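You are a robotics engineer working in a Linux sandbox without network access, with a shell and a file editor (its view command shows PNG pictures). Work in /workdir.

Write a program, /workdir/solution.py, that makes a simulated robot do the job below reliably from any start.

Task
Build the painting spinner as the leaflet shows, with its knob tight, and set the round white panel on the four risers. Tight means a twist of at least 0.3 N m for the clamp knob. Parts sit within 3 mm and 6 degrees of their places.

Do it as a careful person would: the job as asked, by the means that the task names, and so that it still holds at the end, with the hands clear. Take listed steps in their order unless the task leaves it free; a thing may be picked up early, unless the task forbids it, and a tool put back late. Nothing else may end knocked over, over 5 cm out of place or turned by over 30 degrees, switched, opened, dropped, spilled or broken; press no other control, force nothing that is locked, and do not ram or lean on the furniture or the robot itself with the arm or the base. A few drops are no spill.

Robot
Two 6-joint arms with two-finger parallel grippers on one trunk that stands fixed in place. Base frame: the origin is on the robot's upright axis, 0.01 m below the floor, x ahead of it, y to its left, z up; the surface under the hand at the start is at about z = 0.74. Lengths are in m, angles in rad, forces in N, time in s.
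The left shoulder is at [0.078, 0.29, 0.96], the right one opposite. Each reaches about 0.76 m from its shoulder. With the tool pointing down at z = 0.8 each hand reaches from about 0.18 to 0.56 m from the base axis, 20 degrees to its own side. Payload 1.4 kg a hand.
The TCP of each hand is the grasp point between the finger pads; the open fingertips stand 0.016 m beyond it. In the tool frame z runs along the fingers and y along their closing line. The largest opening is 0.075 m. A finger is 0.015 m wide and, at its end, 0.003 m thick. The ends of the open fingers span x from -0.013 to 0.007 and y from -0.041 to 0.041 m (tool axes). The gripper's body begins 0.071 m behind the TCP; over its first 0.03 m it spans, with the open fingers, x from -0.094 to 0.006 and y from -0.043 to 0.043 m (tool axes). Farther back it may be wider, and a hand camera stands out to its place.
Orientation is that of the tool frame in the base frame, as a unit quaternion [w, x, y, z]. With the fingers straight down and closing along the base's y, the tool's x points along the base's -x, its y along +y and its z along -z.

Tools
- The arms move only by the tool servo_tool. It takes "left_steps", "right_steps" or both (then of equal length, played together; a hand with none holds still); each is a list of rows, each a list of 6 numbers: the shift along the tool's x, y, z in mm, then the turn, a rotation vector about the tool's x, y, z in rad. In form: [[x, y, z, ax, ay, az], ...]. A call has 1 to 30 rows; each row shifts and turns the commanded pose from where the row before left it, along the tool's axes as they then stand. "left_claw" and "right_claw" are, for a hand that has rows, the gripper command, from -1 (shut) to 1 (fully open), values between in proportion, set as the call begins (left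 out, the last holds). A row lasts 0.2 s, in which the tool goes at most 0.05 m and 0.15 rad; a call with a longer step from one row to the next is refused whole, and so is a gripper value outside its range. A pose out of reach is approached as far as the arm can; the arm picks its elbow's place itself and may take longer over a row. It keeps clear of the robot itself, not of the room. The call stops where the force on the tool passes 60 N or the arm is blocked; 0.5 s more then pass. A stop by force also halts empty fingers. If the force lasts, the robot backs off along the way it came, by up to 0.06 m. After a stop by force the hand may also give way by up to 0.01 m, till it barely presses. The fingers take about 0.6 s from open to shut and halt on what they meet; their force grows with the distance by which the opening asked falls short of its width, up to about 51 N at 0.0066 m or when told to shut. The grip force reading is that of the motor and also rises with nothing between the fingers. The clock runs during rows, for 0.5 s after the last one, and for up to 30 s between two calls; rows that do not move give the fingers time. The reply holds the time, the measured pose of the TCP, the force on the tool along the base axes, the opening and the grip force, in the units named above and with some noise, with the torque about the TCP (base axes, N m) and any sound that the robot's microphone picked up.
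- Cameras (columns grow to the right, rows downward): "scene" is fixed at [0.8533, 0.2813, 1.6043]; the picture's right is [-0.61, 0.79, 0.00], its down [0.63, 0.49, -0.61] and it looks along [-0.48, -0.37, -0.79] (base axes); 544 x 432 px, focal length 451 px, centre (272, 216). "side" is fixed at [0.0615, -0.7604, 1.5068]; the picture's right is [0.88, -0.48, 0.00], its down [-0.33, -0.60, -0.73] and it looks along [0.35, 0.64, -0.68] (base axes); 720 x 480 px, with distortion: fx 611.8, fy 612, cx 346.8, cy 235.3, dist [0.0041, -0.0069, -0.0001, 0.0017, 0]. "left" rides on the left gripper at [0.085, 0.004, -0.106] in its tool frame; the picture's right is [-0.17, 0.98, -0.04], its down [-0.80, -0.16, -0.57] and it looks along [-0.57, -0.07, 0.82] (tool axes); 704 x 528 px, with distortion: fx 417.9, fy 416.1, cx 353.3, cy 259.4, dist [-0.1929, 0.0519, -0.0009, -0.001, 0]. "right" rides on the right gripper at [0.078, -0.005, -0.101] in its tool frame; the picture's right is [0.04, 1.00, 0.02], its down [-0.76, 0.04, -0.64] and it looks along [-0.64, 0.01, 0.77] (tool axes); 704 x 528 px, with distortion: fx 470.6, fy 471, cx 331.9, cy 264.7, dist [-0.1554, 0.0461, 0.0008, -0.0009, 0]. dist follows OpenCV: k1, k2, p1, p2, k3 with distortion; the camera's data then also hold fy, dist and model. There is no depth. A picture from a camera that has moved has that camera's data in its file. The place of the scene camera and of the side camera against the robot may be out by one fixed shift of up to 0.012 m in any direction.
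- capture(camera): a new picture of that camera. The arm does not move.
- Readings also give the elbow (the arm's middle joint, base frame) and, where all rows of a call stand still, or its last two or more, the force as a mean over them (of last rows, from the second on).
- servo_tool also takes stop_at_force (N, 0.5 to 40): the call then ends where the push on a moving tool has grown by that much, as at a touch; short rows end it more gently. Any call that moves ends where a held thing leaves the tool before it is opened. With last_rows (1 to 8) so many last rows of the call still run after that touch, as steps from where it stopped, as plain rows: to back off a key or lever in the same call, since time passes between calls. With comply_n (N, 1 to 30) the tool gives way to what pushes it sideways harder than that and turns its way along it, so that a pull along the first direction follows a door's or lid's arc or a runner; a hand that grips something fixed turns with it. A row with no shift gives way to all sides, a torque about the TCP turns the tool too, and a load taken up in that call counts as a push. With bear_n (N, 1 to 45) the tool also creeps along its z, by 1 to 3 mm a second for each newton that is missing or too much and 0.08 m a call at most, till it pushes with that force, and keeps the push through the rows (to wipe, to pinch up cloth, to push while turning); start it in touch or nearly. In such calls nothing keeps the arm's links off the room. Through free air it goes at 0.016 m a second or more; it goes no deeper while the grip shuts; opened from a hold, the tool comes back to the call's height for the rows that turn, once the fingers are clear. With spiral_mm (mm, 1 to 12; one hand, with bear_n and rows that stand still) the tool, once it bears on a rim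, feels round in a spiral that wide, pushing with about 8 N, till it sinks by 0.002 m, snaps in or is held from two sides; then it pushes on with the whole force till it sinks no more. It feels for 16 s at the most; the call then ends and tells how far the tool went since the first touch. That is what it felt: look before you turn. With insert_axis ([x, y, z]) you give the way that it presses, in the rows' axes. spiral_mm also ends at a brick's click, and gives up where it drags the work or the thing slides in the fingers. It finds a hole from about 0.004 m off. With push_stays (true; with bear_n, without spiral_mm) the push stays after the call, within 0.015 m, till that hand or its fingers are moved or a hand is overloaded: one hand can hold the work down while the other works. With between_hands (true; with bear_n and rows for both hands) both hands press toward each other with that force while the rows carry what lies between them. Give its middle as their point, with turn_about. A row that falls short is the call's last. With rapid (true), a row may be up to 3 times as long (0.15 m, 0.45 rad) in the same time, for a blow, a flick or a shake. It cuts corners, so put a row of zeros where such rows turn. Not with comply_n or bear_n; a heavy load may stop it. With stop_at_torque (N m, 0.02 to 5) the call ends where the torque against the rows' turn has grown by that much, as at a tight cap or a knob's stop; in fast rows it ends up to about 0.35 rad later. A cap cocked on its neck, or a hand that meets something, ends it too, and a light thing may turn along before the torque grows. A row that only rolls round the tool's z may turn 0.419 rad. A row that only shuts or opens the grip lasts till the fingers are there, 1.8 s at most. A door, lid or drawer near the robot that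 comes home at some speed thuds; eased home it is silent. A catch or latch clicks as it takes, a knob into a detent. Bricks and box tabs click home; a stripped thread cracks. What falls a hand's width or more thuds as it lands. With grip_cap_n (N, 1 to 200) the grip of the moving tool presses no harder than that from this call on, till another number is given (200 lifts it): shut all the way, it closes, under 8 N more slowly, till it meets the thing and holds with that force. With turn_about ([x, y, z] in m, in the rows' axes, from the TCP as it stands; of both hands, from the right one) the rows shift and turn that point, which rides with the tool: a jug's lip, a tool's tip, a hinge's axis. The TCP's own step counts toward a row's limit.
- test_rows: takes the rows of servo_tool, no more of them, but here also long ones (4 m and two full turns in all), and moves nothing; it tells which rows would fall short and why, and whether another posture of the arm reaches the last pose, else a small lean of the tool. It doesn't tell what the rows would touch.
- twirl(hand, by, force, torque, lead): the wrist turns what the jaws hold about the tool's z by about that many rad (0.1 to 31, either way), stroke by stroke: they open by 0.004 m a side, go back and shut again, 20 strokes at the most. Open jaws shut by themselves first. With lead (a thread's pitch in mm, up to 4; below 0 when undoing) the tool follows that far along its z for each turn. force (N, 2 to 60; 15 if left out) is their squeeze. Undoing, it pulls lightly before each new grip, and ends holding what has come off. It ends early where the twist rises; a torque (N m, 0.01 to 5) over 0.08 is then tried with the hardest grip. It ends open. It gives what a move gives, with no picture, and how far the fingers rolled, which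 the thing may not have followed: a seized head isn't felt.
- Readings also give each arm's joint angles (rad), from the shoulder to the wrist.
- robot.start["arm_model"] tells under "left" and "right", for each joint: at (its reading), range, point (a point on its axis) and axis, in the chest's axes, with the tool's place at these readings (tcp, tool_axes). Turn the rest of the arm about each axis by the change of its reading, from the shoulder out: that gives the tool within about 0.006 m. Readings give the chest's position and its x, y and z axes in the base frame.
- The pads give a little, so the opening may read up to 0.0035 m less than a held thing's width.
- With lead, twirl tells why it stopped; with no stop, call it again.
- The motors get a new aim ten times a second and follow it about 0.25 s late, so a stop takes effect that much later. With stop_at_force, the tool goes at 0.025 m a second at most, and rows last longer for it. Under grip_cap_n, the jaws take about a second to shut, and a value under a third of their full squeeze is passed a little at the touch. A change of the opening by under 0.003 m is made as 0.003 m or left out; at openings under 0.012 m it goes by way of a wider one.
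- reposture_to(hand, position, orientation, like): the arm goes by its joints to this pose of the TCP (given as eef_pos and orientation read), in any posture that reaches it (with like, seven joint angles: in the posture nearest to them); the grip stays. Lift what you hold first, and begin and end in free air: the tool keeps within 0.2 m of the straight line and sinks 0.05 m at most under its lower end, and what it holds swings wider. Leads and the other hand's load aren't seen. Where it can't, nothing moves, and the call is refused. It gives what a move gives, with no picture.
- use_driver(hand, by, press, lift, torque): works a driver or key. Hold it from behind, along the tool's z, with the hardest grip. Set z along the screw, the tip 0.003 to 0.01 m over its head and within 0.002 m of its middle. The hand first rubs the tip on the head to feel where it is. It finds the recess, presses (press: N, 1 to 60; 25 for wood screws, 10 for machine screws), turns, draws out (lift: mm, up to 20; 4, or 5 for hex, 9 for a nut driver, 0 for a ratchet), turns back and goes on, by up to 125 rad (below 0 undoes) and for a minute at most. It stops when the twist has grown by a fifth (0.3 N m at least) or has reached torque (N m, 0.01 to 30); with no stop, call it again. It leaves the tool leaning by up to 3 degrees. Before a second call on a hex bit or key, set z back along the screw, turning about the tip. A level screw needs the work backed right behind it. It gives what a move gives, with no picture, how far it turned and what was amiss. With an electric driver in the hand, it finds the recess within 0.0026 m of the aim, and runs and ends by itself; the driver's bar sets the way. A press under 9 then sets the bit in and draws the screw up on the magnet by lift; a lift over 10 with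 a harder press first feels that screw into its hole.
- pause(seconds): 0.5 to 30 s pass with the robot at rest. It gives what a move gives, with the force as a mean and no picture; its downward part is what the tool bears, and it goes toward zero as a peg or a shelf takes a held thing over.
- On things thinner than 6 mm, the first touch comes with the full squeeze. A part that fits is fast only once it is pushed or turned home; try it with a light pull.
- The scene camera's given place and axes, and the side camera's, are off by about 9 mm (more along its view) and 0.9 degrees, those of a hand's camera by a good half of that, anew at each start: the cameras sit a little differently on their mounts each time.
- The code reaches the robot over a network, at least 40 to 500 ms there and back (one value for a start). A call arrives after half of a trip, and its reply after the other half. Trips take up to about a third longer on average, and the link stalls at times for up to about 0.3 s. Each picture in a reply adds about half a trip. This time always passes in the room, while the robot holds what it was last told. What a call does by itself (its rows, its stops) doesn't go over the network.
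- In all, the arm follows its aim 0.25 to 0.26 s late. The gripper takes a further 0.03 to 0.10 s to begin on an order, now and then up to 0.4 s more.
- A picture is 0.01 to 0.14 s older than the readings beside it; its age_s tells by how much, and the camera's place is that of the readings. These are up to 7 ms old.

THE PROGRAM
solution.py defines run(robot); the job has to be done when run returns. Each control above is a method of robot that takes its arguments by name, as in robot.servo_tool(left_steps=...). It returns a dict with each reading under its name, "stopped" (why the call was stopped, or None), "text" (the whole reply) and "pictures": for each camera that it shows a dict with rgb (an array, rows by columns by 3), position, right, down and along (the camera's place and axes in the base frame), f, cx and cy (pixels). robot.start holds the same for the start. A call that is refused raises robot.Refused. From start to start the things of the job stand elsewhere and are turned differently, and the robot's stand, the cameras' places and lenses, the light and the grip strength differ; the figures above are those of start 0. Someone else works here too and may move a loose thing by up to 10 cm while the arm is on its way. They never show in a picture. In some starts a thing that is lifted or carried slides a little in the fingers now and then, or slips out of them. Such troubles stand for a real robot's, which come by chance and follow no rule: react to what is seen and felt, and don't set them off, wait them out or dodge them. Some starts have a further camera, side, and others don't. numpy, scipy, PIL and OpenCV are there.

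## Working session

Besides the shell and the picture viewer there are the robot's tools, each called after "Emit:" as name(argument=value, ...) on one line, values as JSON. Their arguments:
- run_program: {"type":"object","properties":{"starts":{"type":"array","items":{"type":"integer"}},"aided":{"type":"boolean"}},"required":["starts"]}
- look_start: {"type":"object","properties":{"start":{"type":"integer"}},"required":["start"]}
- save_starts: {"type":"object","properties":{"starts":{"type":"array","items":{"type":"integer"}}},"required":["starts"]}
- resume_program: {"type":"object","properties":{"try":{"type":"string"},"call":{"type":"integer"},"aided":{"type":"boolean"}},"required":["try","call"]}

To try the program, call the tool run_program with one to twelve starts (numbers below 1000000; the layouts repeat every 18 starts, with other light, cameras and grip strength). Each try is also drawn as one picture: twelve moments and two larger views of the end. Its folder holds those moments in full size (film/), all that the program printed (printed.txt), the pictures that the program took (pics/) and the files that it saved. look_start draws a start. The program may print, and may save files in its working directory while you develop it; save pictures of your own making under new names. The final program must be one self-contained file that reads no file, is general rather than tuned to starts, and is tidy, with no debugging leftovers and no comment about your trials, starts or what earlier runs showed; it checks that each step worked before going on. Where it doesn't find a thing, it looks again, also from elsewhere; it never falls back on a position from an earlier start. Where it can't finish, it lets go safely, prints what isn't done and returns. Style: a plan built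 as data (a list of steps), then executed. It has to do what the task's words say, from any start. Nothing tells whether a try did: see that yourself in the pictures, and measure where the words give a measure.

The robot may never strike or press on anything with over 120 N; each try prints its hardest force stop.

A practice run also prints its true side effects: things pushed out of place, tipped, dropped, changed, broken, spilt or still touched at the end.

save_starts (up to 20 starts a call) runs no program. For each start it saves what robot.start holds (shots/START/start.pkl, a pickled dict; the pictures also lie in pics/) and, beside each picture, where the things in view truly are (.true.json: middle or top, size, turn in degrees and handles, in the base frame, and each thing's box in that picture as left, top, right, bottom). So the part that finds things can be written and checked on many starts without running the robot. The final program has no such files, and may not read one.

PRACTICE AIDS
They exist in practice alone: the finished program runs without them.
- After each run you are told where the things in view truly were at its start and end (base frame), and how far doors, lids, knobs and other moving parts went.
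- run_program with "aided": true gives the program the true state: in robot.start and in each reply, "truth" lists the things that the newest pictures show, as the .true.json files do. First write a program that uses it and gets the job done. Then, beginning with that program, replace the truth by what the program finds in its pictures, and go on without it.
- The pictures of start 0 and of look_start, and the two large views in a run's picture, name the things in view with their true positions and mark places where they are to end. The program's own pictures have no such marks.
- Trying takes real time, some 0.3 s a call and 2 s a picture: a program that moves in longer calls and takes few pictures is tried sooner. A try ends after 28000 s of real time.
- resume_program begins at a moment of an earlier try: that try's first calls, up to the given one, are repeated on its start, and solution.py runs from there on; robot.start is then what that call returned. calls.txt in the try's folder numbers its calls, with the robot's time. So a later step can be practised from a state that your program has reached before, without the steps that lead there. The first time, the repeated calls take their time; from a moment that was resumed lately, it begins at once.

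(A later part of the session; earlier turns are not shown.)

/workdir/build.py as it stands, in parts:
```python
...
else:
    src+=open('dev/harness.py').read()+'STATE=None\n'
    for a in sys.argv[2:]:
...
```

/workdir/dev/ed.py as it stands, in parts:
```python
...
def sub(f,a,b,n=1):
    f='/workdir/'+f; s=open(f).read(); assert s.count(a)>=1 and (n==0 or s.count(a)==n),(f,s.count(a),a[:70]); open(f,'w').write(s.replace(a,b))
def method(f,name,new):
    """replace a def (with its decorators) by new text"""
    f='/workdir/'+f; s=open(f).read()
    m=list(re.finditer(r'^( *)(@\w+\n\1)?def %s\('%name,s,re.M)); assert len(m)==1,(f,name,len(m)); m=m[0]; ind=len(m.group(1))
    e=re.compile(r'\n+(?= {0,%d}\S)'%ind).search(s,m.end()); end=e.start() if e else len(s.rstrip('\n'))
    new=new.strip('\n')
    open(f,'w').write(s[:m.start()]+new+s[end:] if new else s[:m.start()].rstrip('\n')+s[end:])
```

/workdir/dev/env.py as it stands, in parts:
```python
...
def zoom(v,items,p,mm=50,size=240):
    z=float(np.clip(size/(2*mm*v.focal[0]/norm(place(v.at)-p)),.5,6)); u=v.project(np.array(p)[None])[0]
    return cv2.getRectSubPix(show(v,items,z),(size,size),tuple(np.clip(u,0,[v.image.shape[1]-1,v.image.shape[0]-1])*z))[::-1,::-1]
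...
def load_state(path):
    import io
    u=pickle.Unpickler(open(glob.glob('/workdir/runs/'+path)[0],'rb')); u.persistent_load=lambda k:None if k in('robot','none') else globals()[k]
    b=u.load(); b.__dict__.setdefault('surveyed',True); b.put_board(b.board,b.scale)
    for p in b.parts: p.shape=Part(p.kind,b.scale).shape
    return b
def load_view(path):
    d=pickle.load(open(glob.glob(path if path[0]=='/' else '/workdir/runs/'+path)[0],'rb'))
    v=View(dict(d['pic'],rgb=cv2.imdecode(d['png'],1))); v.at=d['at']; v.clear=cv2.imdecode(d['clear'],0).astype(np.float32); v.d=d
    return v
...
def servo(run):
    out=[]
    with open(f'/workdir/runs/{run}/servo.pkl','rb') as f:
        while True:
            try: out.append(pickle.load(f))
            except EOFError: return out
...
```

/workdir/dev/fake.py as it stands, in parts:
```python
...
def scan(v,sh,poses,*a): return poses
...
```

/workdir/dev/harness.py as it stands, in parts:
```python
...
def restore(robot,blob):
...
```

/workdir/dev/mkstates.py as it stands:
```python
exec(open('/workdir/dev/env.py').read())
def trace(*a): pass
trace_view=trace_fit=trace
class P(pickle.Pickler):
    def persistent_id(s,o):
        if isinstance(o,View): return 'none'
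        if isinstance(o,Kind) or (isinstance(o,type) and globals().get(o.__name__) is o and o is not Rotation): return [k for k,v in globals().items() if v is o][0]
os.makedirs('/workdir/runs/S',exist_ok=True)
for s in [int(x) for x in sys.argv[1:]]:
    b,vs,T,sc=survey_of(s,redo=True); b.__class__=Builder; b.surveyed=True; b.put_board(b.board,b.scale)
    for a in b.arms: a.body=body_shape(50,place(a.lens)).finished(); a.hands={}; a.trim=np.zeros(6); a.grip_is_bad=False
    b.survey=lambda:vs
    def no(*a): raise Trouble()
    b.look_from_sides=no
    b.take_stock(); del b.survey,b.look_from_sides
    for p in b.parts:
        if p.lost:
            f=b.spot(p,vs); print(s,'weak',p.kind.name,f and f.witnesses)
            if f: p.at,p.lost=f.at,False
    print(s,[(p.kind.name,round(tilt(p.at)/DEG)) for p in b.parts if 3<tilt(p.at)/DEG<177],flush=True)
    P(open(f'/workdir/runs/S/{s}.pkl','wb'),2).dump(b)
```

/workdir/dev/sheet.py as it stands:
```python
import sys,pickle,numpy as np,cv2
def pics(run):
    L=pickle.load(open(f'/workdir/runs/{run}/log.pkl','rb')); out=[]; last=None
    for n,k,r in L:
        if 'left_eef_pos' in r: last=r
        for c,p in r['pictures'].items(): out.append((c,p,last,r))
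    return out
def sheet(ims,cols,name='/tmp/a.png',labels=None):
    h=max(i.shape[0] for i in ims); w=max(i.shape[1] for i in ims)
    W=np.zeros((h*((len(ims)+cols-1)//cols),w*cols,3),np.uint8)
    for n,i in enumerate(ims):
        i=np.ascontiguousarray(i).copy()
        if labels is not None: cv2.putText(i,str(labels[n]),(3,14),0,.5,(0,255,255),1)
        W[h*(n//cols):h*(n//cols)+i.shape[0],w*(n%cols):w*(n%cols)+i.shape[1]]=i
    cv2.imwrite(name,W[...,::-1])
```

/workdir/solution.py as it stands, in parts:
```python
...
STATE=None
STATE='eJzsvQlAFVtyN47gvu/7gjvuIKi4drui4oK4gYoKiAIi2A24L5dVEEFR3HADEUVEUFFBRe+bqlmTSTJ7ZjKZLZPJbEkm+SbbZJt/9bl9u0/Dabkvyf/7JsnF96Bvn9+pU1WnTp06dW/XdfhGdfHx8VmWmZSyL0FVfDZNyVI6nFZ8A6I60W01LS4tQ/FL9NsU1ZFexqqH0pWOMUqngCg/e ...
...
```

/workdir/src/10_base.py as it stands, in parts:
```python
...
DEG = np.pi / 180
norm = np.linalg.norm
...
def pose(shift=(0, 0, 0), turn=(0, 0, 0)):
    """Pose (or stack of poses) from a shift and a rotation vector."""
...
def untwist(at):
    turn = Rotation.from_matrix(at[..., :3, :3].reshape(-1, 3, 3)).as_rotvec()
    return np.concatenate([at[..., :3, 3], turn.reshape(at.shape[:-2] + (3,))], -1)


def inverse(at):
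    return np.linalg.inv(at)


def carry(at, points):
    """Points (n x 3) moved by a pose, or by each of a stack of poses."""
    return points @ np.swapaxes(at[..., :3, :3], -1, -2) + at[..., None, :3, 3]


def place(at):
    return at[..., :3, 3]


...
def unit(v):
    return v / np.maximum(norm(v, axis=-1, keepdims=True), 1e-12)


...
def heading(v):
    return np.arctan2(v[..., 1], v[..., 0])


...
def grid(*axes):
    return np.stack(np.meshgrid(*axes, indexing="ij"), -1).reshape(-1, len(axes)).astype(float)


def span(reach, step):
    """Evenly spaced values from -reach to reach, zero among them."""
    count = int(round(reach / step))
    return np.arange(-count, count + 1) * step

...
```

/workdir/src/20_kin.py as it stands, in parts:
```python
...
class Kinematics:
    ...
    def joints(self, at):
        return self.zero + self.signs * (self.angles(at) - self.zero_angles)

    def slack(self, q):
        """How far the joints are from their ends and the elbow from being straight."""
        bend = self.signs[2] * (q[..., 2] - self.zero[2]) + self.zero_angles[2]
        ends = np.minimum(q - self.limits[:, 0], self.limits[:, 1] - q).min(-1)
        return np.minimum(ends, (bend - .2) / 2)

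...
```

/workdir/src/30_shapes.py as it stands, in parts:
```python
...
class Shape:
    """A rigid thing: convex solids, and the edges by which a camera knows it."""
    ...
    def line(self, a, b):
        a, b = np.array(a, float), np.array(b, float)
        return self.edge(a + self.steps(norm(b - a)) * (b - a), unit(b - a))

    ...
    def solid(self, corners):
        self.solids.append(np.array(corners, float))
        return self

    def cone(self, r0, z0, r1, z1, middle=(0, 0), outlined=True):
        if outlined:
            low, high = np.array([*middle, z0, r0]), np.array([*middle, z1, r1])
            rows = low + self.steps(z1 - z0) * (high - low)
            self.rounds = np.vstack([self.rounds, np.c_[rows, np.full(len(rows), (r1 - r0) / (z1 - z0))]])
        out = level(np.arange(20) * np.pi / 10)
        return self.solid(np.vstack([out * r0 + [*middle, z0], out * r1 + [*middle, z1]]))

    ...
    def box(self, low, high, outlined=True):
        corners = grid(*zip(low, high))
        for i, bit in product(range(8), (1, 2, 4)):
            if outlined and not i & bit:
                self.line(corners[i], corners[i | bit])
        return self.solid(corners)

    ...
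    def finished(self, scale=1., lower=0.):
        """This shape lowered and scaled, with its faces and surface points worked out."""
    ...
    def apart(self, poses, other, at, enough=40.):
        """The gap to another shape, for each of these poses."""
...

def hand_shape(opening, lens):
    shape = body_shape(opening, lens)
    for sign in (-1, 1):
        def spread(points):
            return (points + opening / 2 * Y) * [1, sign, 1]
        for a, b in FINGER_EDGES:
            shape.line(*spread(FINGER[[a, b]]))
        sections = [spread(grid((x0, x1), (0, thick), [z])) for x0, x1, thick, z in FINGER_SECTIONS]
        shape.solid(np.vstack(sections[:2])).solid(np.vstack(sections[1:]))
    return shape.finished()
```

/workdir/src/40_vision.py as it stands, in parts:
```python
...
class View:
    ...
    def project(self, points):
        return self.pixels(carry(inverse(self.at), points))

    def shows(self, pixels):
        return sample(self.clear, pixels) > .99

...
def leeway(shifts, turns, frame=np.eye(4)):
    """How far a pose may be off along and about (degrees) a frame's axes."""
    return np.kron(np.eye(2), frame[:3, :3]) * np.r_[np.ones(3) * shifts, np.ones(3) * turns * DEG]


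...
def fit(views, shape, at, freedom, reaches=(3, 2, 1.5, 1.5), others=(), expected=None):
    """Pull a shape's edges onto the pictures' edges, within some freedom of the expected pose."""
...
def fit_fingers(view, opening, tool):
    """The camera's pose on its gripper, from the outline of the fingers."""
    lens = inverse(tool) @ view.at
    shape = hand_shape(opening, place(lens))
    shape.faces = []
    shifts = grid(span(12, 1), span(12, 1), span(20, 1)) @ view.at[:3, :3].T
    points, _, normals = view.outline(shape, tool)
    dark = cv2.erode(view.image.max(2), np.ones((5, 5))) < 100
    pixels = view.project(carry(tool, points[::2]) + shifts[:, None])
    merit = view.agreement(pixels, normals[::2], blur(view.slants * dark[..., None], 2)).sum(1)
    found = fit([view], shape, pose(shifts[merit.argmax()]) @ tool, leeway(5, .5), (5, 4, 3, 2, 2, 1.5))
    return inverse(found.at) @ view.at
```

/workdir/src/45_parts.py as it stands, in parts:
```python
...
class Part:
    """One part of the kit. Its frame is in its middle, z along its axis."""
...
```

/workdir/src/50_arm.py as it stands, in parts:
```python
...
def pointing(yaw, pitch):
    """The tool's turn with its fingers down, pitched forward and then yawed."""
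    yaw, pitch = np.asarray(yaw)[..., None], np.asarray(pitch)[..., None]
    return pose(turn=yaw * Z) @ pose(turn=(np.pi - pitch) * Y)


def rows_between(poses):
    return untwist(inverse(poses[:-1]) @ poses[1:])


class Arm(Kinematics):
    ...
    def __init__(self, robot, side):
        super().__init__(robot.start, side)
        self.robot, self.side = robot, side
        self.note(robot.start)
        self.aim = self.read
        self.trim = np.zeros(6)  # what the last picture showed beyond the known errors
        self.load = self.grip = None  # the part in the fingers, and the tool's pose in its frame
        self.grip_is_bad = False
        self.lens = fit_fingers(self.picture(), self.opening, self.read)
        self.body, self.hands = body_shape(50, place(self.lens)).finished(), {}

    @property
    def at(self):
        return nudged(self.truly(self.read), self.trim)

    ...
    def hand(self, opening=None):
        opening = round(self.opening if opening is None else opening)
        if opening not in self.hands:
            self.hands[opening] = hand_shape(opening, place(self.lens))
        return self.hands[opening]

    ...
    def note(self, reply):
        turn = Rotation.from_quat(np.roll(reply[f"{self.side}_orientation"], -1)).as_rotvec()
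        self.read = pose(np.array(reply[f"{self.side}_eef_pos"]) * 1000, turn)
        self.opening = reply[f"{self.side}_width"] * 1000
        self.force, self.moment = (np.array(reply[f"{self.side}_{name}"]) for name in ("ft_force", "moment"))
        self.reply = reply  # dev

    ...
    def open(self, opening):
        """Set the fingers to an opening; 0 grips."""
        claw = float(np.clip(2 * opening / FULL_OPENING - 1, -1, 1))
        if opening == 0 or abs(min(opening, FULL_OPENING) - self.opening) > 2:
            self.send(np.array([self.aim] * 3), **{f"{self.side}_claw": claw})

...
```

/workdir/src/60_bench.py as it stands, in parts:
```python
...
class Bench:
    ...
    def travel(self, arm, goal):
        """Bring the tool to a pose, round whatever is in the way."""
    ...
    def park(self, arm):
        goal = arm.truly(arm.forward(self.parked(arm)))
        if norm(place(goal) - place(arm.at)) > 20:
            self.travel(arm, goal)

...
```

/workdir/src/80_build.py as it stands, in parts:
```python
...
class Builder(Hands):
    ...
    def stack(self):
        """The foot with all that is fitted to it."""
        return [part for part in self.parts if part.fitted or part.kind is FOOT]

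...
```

Emit:
resume_program(try="022_start8", call=48, aided=true)

```text
start 8: the program ran to its end; ended at 140 s after 47 calls; force stops 0; side effects: none; picture: runs/023_start8/film.png
truly, at the start (base frame, m): spacer collar middle [0.328, -0.051, 0.748], turned 131.0 degrees; ball bearing middle [0.641, 0.129, 0.754], turned 103.0 degrees; drip shield middle [0.484, 0.183, 0.753], turned -170.0 degrees; spinner hub middle [0.562, 0.378, 0.757], turned -13.0 degrees; wide washer middle [0.465, 0.133, 0.763], turned 95.0 degrees; spinner arm middle [0.502, -0.021, 0.755], turned -171.0 degrees; spinner arm middle [0.485, 0.07, 0.755], turned 169.0 degrees; panel riser middle [0.401, -0.262, 0.775], turned 142.0 degrees; panel riser middle [0.451, -0.26, 0.775], turned -20.0 degrees; panel riser middle [0.502, -0.259, 0.775], turned 89.0 degrees; panel riser middle [0.553, -0.258, 0.775], turned 26.0 degrees; round painting panel middle [0.514, -0.423, 0.805], turned -100.0 degrees; clamp knob middle [0.476, 0.293, 0.741], turned -155.0 degrees; spinner foot middle [0.508, -0.125, 0.789], turned -89.0 degrees; spinner work board middle [0.499, -0.125, 0.766], turned -89.0 degrees
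truly, at the end (base frame, m): spacer collar middle [0.328, -0.051, 0.748], turned 131.0 degrees; ball bearing middle [0.641, 0.129, 0.754], turned 103.0 degrees; drip shield middle [0.484, 0.183, 0.753], turned -170.0 degrees; spinner hub middle [0.562, 0.378, 0.757], turned -13.0 degrees; wide washer middle [0.465, 0.133, 0.763], turned 95.0 degrees; spinner arm middle [0.502, -0.021, 0.755], turned -171.0 degrees; spinner arm middle [0.485, 0.07, 0.755], turned 169.0 degrees; panel riser middle [0.401, -0.262, 0.775], turned 142.0 degrees; panel riser middle [0.451, -0.26, 0.775], turned -20.0 degrees; panel riser middle [0.502, -0.259, 0.775], turned 89.0 degrees; panel riser middle [0.553, -0.258, 0.775], turned 26.0 degrees; round painting panel middle [0.514, -0.423, 0.805], turned -100.0 degrees; clamp knob middle [0.476, 0.293, 0.741], turned -155.0 degrees; spinner foot middle [0.508, -0.125, 0.789], turned -89.0 degrees; spinner work board middle [0.499, -0.125, 0.766], turned -89.0 degrees; spinner leaflet middle [0.782, -0.117, 0.871], turned -89.0 degrees
```

```bash
cd /workdir; cat runs/023_start8/trace.txt | cut -c1-150; cat dev/v.py
```

```text
48 t0 restored [ 0.   0.1 -0.3 -0.  -0.   0. ]
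48 t0 restored [-0.1 -0.2  0.2  0.  -0.  -0. ]
49 t83 lens [  82.26    4.31 -106.48] [[-0.09 -0.78 -0.62] [ 0.99 -0.11  0.  ] [-0.07 -0.62  0.78]]
51 t86 view l sc 0.68 n41 chg 0.7 0.13 trim 0.1 0.09 s0.9283
53 t89 50 9 8.2 [-0.4 -0.2  0.7] tips 9
54 t90 50 6 6.3 [-0.8  0.1  0.2] tips 7
55 t91 50 3 3.6 [-1.   0.   0.8] tips 4
56 t92 50 0 -0.5 [-1.6  0.2  0.7] tips 0
57 t93 50 -3 -0.9 [-1.5  0.1  0.9] tips 0
58 t94 50 -6 -1.1 [0.3 0.7 2. ] tips -0
59 t95 50 -9 -1.8 [-0.6 -0.2  2.3] tips -1
60 t96 50 -12 -1.8 [-1.5  0.2  3.2] tips -1
61 t98 50 -15 -2.2 [0.1 0.7 5. ] tips -1
62 t98 50 -18 -2.8 [-0.2  0.2  5. ] tips -1
63 t100 50 -21 -3.3 [-0.3  0.6  6. ] tips -2
64 t101 50 -24 -3.9 [ 0.4 -0.5 13. ] tips -2
67 t104 view l sc 0.69 n35 chg 1.3 0.15 trim 0.4 0.08 s0.9283
71 t112 view r sc 0.78 n72 chg 1.5 0.40 trim 0.5 0.14 s0.9283
72 t114 65 9 9.1 [-0.1  0.3  0.5] tips 48
73 t115 65 6 6.8 [-1.   0.3  0.9] tips 46
74 t116 65 3 3.2 [-0.3  0.1  1.8] tips 42
75 t117 65 0 0.3 [-1.6  0.   0.4] tips 40
76 t118 65 -3 -2.7 [-0.5  0.5  0.6] tips 36
77 t120 65 -6 -5.8 [-0.6  1.1  1.2] tips 33
78 t120 65 -9 -9.1 [-1.1 -0.3  0.6] tips 30
79 t122 65 -12 -11.7 [-0.8  0.4  1. ] tips 27
80 t123 65 -15 -13.5 [-4.8  0.7  8.8] tips 26
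81 t124 65 -18 -14.3 [-9.4  1.2 25.1] tips 25
84 t127 view l sc 0.49 n9 chg 0.0 0.00 trim 0.0 0.00 s0.9283
86 t130 80 9 8.9 [-0.7 -0.9  1.1] tips 87
87 t131 80 6 6.2 [-0.4  0.6  1.3] tips 84
88 t132 80 3 4.5 [-0.1  0.7  1.1] tips 83
89 t133 80 0 1.4 [0.  0.2 1.2] tips 80
90 t134 80 -3 -1.1 [0.1 0.2 0.5] tips 77
91 t135 80 -6 -5.5 [-0.7  0.1  1.3] tips 73
92 t136 80 -9 -8.5 [-0.8 -0.2  1.3] tips 70
93 t137 80 -12 -10.9 [-3.2  0.2  4. ] tips 67
94 t138 80 -15 -11.9 [-17.3   3.2  29.8] tips 66
"""v.py RUN call... : full views with the believed parts drawn -> /tmp/a.png"""
import sys; sys.path.insert(0,'/workdir/dev')
exec(open('/workdir/dev/env.py').read())
K={k.name:k for k in list(globals().values()) if isinstance(k,Kind)}
ims=[]
for c in sys.argv[2:]:
    plain=c.endswith('p'); c=int(c.rstrip('p'))
    v=load_view('%s/views/%04d.pkl'%(sys.argv[1],c)); s=v.d['scale']; items=[(board_shape().finished(s),v.d['board'])]
    for n,at,held in v.d['parts']:
        if held: at=v.at@inverse(v.d['lens'])@inverse(v.d['grip'])
        if at is not None: items.append((Part(K[n],s).shape,at,(255,0,0) if held else (0,255,0)))
    im=show(v,[] if plain else items)[::-1,::-1].copy(); cv2.putText(im,str(c),(5,20),0,.7,(255,255,0),2); ims.append(im)
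while len(ims)%2 and len(ims)>1: ims.append(0*ims[0])
cv2.imwrite('/tmp/a.png',np.vstack([np.hstack(ims[i:i+2]) for i in range(0,len(ims),2)])[...,::-1])
```

```bash
cd /workdir/dev; cat > z6.py <<'E'
from env import *
b=load_state('022_start8/states/48.pkl'); a=b.arms[1]; v=load_view('023_start8/views/0071.pkl')
r=[x for x in servo('023_start8') if x[0]<=70][-1][2]; a.note(r); a.trim=np.zeros(6)
cam=a.at@a.lens; s=Shape(2).box((-21,-21,-23),(21,21,0)).finished(); s.faces=[]
ax=Shape(1).line((0,0,0),(30,0,0)).finished() if 0 else None
im=zoom(v,[(s,cam)],place(cam),90,800).copy(); im2=zoom(v,[],place(cam),90,800)
im2=(255*(im2/255.)**.5).astype(np.uint8)
cv2.imwrite('/tmp/a.png',np.hstack([im,im2])[...,::-1])
E
python z6.py
```

```text
(no output)
```

View /tmp/a.png

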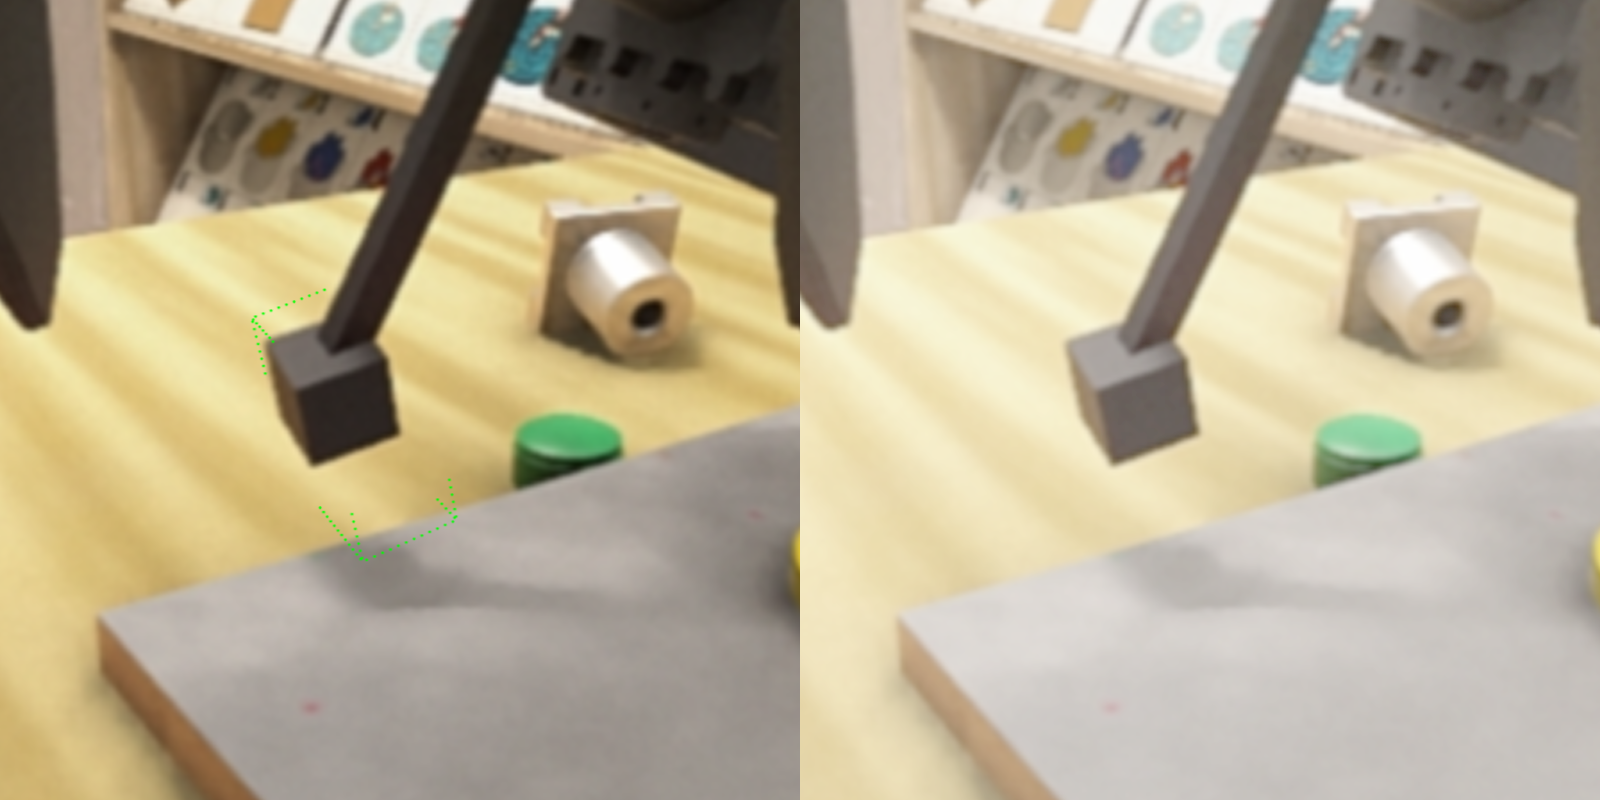

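```bash
cd /workdir/dev; cat > z7.py <<'E'
from env import *
from scipy.optimize import least_squares
cube=Shape(1.5).box((-11,-11,-22),(11,11,0)).finished()
ims=[];lab=[]
for run,st in (('023_start8','022_start8/states/48.pkl'),('022_start8',0),('022_start1',0),('018_start2',0),('018_start13',0),('020_start2',0)):
    b=load_state(st or run+'/states/*.pkl'); S=servo(run); done={}
    for f in sorted(glob.glob(f'/workdir/runs/{run}/views/*.pkl')):
        c=int(f[-8:-4]); d=pickle.load(open(f,'rb')); a=b.arms[d['side']=='right']
        if c<49 or done.get(a.side,0)>=2 or not [x for x in S if x[0]<=c]: continue
        a.note([x for x in S if x[0]<=c][-1][2]); a.trim=np.zeros(6); cam=a.at@a.lens
        l=carry(inverse(d['at']),place(cam)[None])[0]
        if l[2]<50 or abs(l[0]/l[2])>.65 or abs(l[1]/l[2])>.48: continue
        v=load_view(f)
        if not v.shows(v.project(place(cam)[None]))[0]: continue
        done[a.side]=done.get(a.side,0)+1
        v.image=255*(v.image/255).clip(0)**.6
        ims.append(zoom(v,[(cube,cam)],place(cam),40,240)); lab.append('%s %s %s'%(run[-2:],a.side[0],place(a.lens).round().astype(int)))
sheet(ims,6,'/tmp/a.png',lab)
E
python z7.py
```

```text
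Traceback (most recent call last):
  File "/workdir/dev/z7.py", line 18, in <module>
    sheet(ims,6,'/tmp/a.png',lab)
    ~~~~~^^^^^^^^^^^^^^^^^^^^^^^^
  File "/workdir/dev/sheet.py", line 9, in sheet
    h=max(i.shape[0] for i in ims); w=max(i.shape[1] for i in ims)
ValueError: max() iterable argument is empty
```

View /tmp/a.png

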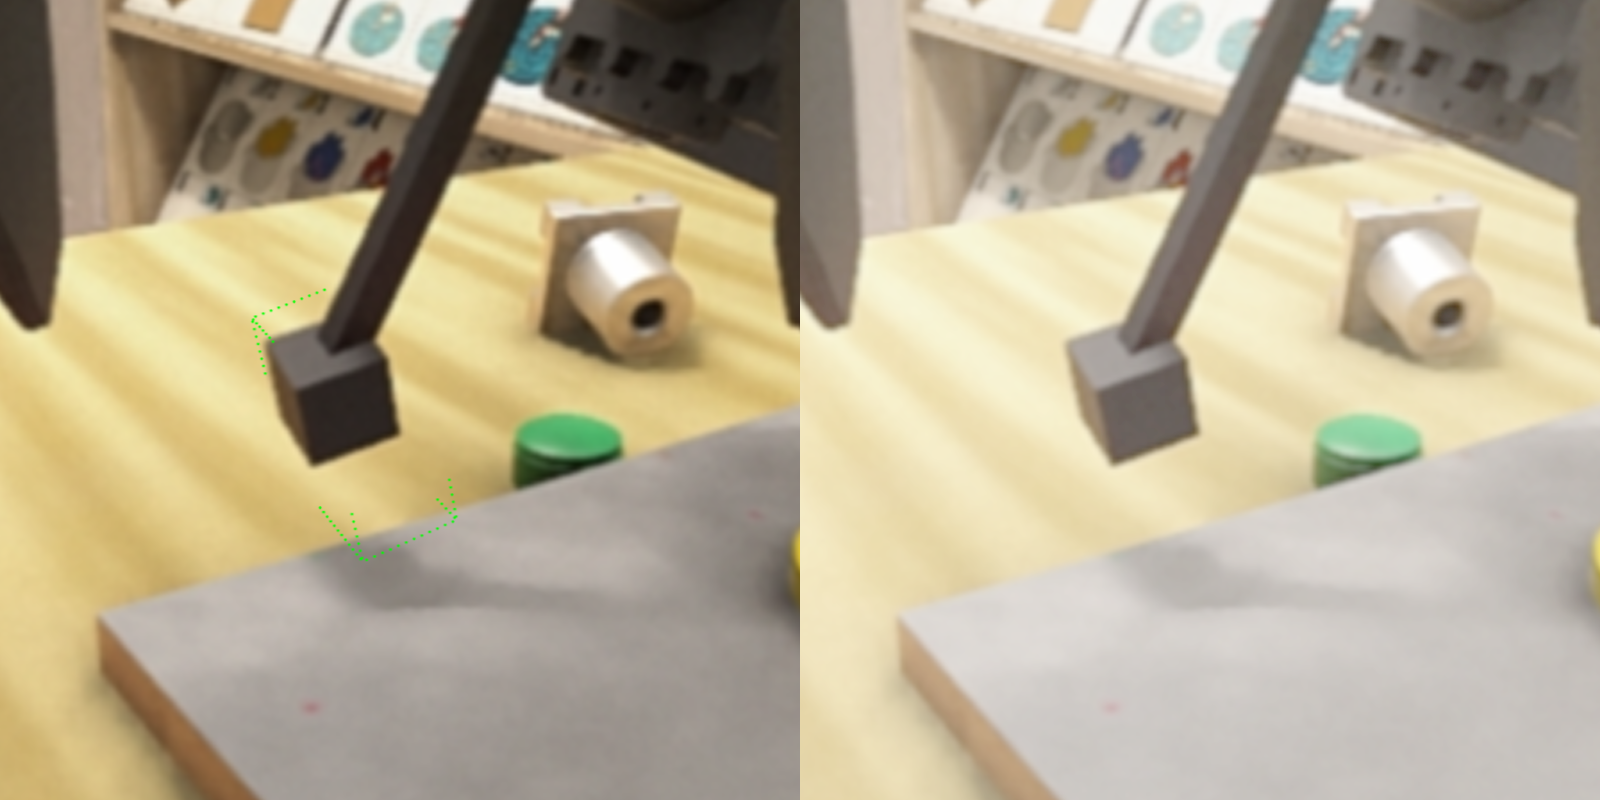

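```bash
cd /workdir/dev; sed -i 's/        v=load_view(f)$/        v=load_view(f); v.clear[:]=1/' z7.py; python z7.py
```

```text
(no output)
```

View /tmp/a.png

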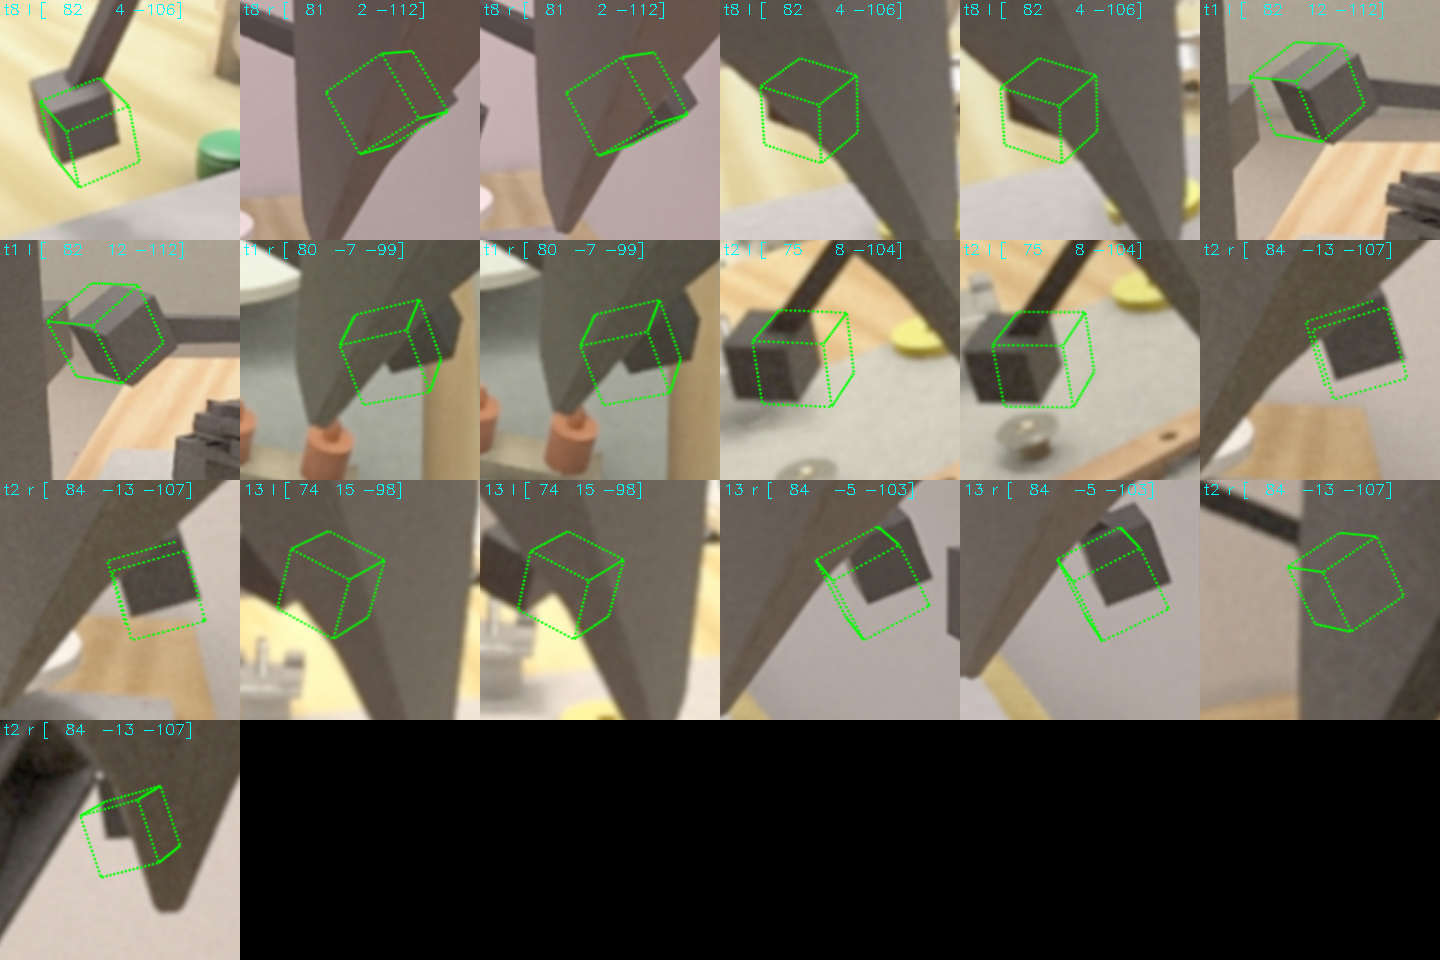

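```bash
cd /workdir/dev; python - <<'E'
s=open('z7.py').read()
s=s.replace("ims=[];","VS=[];ims=[];").replace("        v.image=255","        v.at=inverse(a.at)@v.at; VS.append((v,a.side)); continue\n        v.image=255").replace(">=2 or",">=4 or")
s=s.replace("sheet(ims,6","""cube=Shape(1.5).box((-10,-10,-10),(10,10,10)).finished()
g=pose((82,0,-113),-38*DEG*Y)
for v,side in VS:
    f=fit([v],cube,scan([v],cube,[g],grid(*[span(5,1)]*3))[0],leeway(3,3),(4,3,2,1.5),(),g)
    if f.score>.35: print(side,'%.2f'%f.score,untwist(f.at)*[1,1,1,57.3,57.3,57.3],unit(place(v.at)-place(g)))
    v.image=255*(v.image/255).clip(0)**.6; ims.append(zoom(v,[(cube,g)],place(g),35,150)); lab.append(side)
sheet(ims,9""")
open('z7.py','w').write(s)
E
python z7.py
```

```text
left 0.35 [  82.68   -0.8  -119.67    2.78  -40.16    1.32] [-0.49 -0.87 -0.07]
left 0.57 [  82.08   -1.79 -120.37    0.39  -37.68    8.23] [-0.49 -0.86 -0.1 ]
left 0.36 [  82.9    -0.91 -119.49    2.14  -41.35    3.69] [-0.54 -0.84  0.03]
left 0.48 [  82.52   -0.19 -120.35    1.04  -39.15    6.15] [-0.53 -0.85  0.03]
right 0.37 [  86.86   -1.23 -119.91    2.06  -38.42    2.74] [-0.17  0.98 -0.06]
```

View /tmp/a.png

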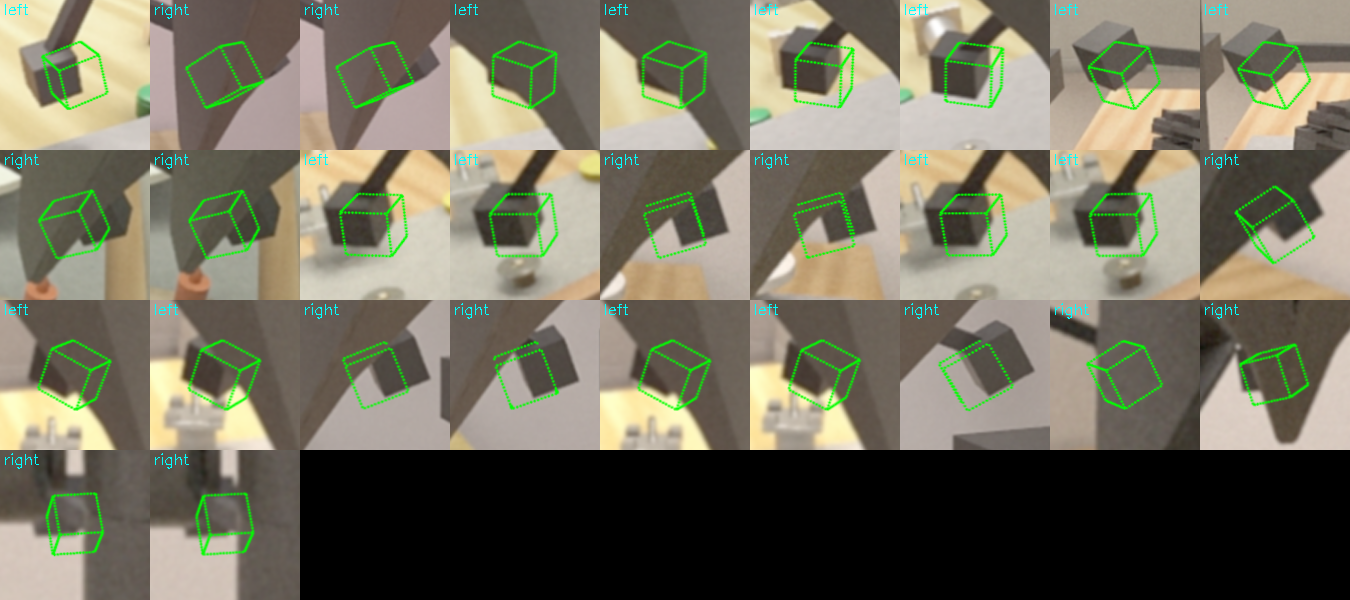

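```bash
cd /workdir; python - <<'E'
exec(open('dev/ed.py').read())
method('src/30_shapes.py','body_shape','''
def body_shape(opening):
    """The gripper without its fingers, with its camera and the camera's bracket."""
    half = max(46, opening / 2 + 23)
    shape = Shape().box((-102, -half, -100), (18, half, -65), outlined=False)
    shape.cone(35, -200, 35, -100, (-44, 0), outlined=False).box((-20, -7, -128), (84, 7, -112), outlined=False)
    return shape.solid(carry(pose((84, 0, -120), -40 * DEG * Y), grid(*[(-12, 12)] * 3)))
''')
sub('src/30_shapes.py','''def hand_shape(opening, lens):
    shape = body_shape(opening, lens)''','''def hand_shape(opening):
    shape = body_shape(opening)''')
sub('src/40_vision.py','''    lens = inverse(tool) @ view.at
    shape = hand_shape(opening, place(lens))''','''    shape = hand_shape(opening)''')
sub('src/50_arm.py','''        self.body, self.hands = body_shape(50, place(self.lens)).finished(), {}
''','''        self.body, self.hands = body_shape(50).finished(), {}
''')
sub('src/50_arm.py','hand_shape(opening, place(self.lens))','hand_shape(opening)')
sub('dev/harness.py','body_shape(50,place(a.lens))','body_shape(50)')
sub('dev/mkstates.py','body_shape(50,place(a.lens))','body_shape(50)')
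sub('dev/env.py','''    for p in b.parts: p.shape=Part(p.kind,b.scale).shape
''','''    for p in b.parts: p.shape=Part(p.kind,b.scale).shape
    for a in b.arms: a.body=body_shape(50).finished(); a.hands={}
''')
E
cat > dev/x8.py <<'E'
def resume(robot):
    b=restore(robot,STATE); a=b.arms[1]; b.park(b.arms[0]); rg=np.random.default_rng(1); out=[]
    b.travel(a,pose([370,250,900])@pointing(0,0)); a.open(40)
    while len(out)<220:
        p=rg.uniform((170,-100,745),(330,450,900)); t=pose(p)@pointing(heading(p-a.root)+rg.uniform(-1.9,1.9),rg.uniform(-40,55)*DEG)
        if a.slack(a.joints(t))<.1: continue
        g=a.hand().apart(t[None],b.TRUNK,np.eye(4))[0]
        if not -25<g<25: continue
        via=pose(70*X+10*Z)@t
        if a.slack(a.joints(via))<.05: continue
        r=robot.test_rows(left_steps=rows_between(np.array([a.aim,via,t])).tolist())
        out.append((t,g,r['text'])); 
    _pk.dump(out,open('tests.pkl','wb'))
E
python build.py dev runs/022_start8/states/48.pkl dev/x8.py
```

```text
2395 lines 234420 chars
```

Emit:
resume_program(try="022_start8", call=48, aided=true)

```text
start 8: the program ran to its end; ended at 125 s after 223 calls; force stops 0; side effects: none; picture: runs/024_start8/film.png
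truly, at the start (base frame, m): spacer collar middle [0.328, -0.051, 0.748], turned 131.0 degrees; ball bearing middle [0.641, 0.129, 0.754], turned 103.0 degrees; drip shield middle [0.484, 0.183, 0.753], turned -170.0 degrees; spinner hub middle [0.562, 0.378, 0.757], turned -13.0 degrees; wide washer middle [0.465, 0.133, 0.763], turned 95.0 degrees; spinner arm middle [0.502, -0.021, 0.755], turned -171.0 degrees; spinner arm middle [0.485, 0.07, 0.755], turned 169.0 degrees; panel riser middle [0.401, -0.262, 0.775], turned 142.0 degrees; panel riser middle [0.451, -0.26, 0.775], turned -20.0 degrees; panel riser middle [0.502, -0.259, 0.775], turned 89.0 degrees; panel riser middle [0.553, -0.258, 0.775], turned 26.0 degrees; round painting panel middle [0.514, -0.423, 0.805], turned -100.0 degrees; clamp knob middle [0.476, 0.293, 0.741], turned -155.0 degrees; spinner foot middle [0.508, -0.125, 0.789], turned -89.0 degrees; spinner work board middle [0.499, -0.125, 0.766], turned -89.0 degrees
truly, at the end (base frame, m): spacer collar middle [0.328, -0.051, 0.748], turned 131.0 degrees; ball bearing middle [0.641, 0.129, 0.754], turned 103.0 degrees; drip shield middle [0.484, 0.183, 0.753], turned -170.0 degrees; spinner hub middle [0.562, 0.378, 0.757], turned -13.0 degrees; wide washer middle [0.465, 0.133, 0.763], turned 95.0 degrees; spinner arm middle [0.502, -0.021, 0.755], turned -171.0 degrees; spinner arm middle [0.485, 0.07, 0.755], turned 169.0 degrees; panel riser middle [0.401, -0.262, 0.775], turned 142.0 degrees; panel riser middle [0.451, -0.26, 0.775], turned -20.0 degrees; panel riser middle [0.502, -0.259, 0.775], turned 89.0 degrees; panel riser middle [0.553, -0.258, 0.775], turned 26.0 degrees; round painting panel middle [0.514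, -0.423, 0.805], turned -100.0 degrees; clamp knob middle [0.476, 0.293, 0.741], turned -155.0 degrees; spinner work board middle [0.499, -0.125, 0.766], turned -89.0 degrees; spinner foot middle [0.508, -0.125, 0.789], turned -89.0 degrees
```

```bash
cd /workdir/dev; cat > z8.py <<'E'
from env import *
import re,collections
o=pickle.load(open('../runs/024_start8/tests.pkl','rb'))
c=collections.defaultdict(list)
for t,g,x in o: c[re.sub(r'-?[\d.]+','#',x)[:260]].append(round(g))
for k,v in c.items(): print(k,len(v),np.percentile(v,[0,10,50,90,100]))
E
python z8.py
```

```text
every row is in reach 158 [-25.   -9.3   7.   22.   25. ]
left hand would fall short: row # (row #: the arm would meet the robot's body; short by # m and # rad; no clear posture reaches the last pose from here; it does with the tool turned by [#, #, #] rad about the base axes) 42 [-24.  -21.9 -13.   -4.   10. ]
left hand would fall short: row # (row #: the arm would meet the robot's body; short by # m and # rad; no clear posture reaches the last pose from here) 18 [-24.  -22.3  -9.5  -3.7  -2. ]
left hand would fall short: row #, # (row #: the arm would meet the robot's body; short by # m and # rad; no clear posture reaches the last pose from here) 1 [-19. -19. -19. -19. -19.]
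left hand would fall short: row #, # (row #: the arm would meet the robot's body; short by # m and # rad; no clear posture reaches the last pose from here; it does with the tool turned by [#, #, #] rad about the base axes) 1 [2. 2. 2. 2. 2.]
```

```bash
cd /workdir/dev; cat > z8.py <<'E'
from env import *
import re
from scipy.optimize import differential_evolution
o=pickle.load(open('../runs/024_start8/tests.pkl','rb')); o=[x for x in o if 'row 1, 2' not in x[2]]
T=np.array([x[0] for x in o]); bad=np.array(['short' in x[2] for x in o]); h=hand_shape(40)
def dense(c): return np.unique((c+np.linspace(0,1,5)[:,None,None,None]*(c[:,None]-c)).reshape(-1,3).round(1),axis=0)
P=[carry(T,dense(c) if len(c)<20 else c) for c in h.solids]
def dist(p,x,z0,z1):
    d=np.stack([p[...,0]-x,np.maximum(z0-p[...,2],p[...,2]-z1)],-1); return (norm(d.clip(0),axis=-1)+d.max(-1).clip(None,0)).min(-1)
D=np.array([dist(p,160,775,885) for p in P]).T
for i in np.flatnonzero((bad&(D.min(1)>-4))|(~bad&(D.min(1)<-10))): 
    k=D[i].argmin(); print(bad[i],o[i][1].round(),D[i].round(),place(T[i]).round(),'cam',P[3][i].mean(0).round(),re.findall(r'short by ([\d.]+)',o[i][2]))
def f(v):
    g=np.min([dist(p,*v[:3])-v[3+min(k,4)] for k,p in enumerate(P)],0); return np.logaddexp(0,np.where(bad,g,-g)).sum()
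r=differential_evolution(f,[(100,170),(740,830),(820,900)]+[(0,60)]*5,seed=0,maxiter=60,popsize=8); print(r.x,r.fun)
E
python z8.py
```

```text
False 8.0 [-20.  18.  59. 112.  87.  60.  53.  13.] [252. 423. 767.] cam [291. 376. 901.] []
False -19.0 [ 28.  70.  -8. -19.  84.  46. 110.  81.] [273. 369. 837.] cam [156. 449. 875.] []
False -14.0 [ -1.  43.  -7. -14.  29.   0.  46.  13.] [214. -96. 845.] cam [ 82. -46. 885.] []
False -14.0 [ 51.  91.   1. -14.  86.  65. 105.  89.] [268. -81. 774.] cam [166. -37. 870.] []
False -12.0 [-12.  25.  63. 131.  84.  32. 109.  66.] [285.  52. 766.] cam [309.  68. 909.] []
True -2.0 [22. 65. 80. 88. -2.  6. 27. 36.] [183. 410. 841.] cam [172. 420. 987.] ['0.006']
False -15.0 [ 12.  54. -12. -19.  45.  24.  75.  65.] [231. 272. 777.] cam [151. 342. 877.] []
False -6.0 [-33.   9.  52. 111.  41.   8.   4. -19.] [204. 445. 858.] cam [ 203.  446. 1004.] []
True 1.0 [11. 51. 68. 74.  1. -3. 42. 41.] [192. 206. 834.] cam [249. 323. 900.] ['0.006']
False -17.0 [  6.  49. -11. -17.  19.  12.  37.  37.] [196.  91. 758.] cam [129. 121. 885.] []
True 0.0 [ 0. 49. 28. 19. 19.  2. 47. 34.] [205. 230. 827.] cam [116. 299. 921.] ['0.012']
False -8.0 [ 41.  80. 102. 114. -10.   5.  25.  25.] [176. -75. 880.] cam [ 196.  -16. 1012.] []
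False -12.0 [ -9.  38.  -4. -12.  17.  -6.  56.  40.] [207. 212. 829.] cam [136. 326. 888.] []
True 10.0 [46. 89. 74. 65. 32. 31. 15. 15.] [196. 283. 873.] cam [ 92. 240. 967.] ['0.022']
True -2.0 [22. 57.  6. -2. 60. 28. 62. 31.] [237. 356. 847.] cam [100. 362. 898.] ['0.009']
False -14.0 [ 17.  60.  -7. -14.   3.   1.  36.  20.] [194. -43. 877.] cam [ 91.  61. 883.] []
False 8.0 [ 10.  52. -21. -29.  75.  32. 102.  70.] [264. 445. 840.] cam [148. 533. 856.] []
False -13.0 [ 14.  57.  -6. -13.  27.   7.  23.   3.] [202. 436. 870.] cam [ 57. 423. 884.] []
True -3.0 [17. 71. 63. 63. 19. 32. -3.  9.] [181.  66. 814.] cam [181.  66. 961.] ['0.006']
False -20.0 [ -5.  28. -14. -20.   7.   4.   5.   0.] [170. -82. 754.] cam [ 98. -88. 881.] []
False -14.0 [-28. -16.  13.  23.  53.  39.   9. -17.] [195. 433. 756.] cam [196. 426. 903.] []
False -18.0 [  9.  51. -12. -18.  37.  18.  68.  60.] [222. 175. 772.] cam [149. 240. 881.] []
False -14.0 [  7.  49.  -5. -14.  51.  19.  75.  51.] [237. 353. 819.] cam [125. 420. 887.] []
False -16.0 [ 15.  58.  -8. -16.  -2.  -2.  23.   8.] [187. 340. 875.] cam [ 63. 418. 881.] []
False -25.0 [ 20.  56. -17. -25.  77.  40.  90.  58.] [260. 234. 829.] cam [126. 273. 875.] []
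[148.21 798.76 860.57   0.     2.1    4.56   2.65  12.33] 167.01723286480745
```

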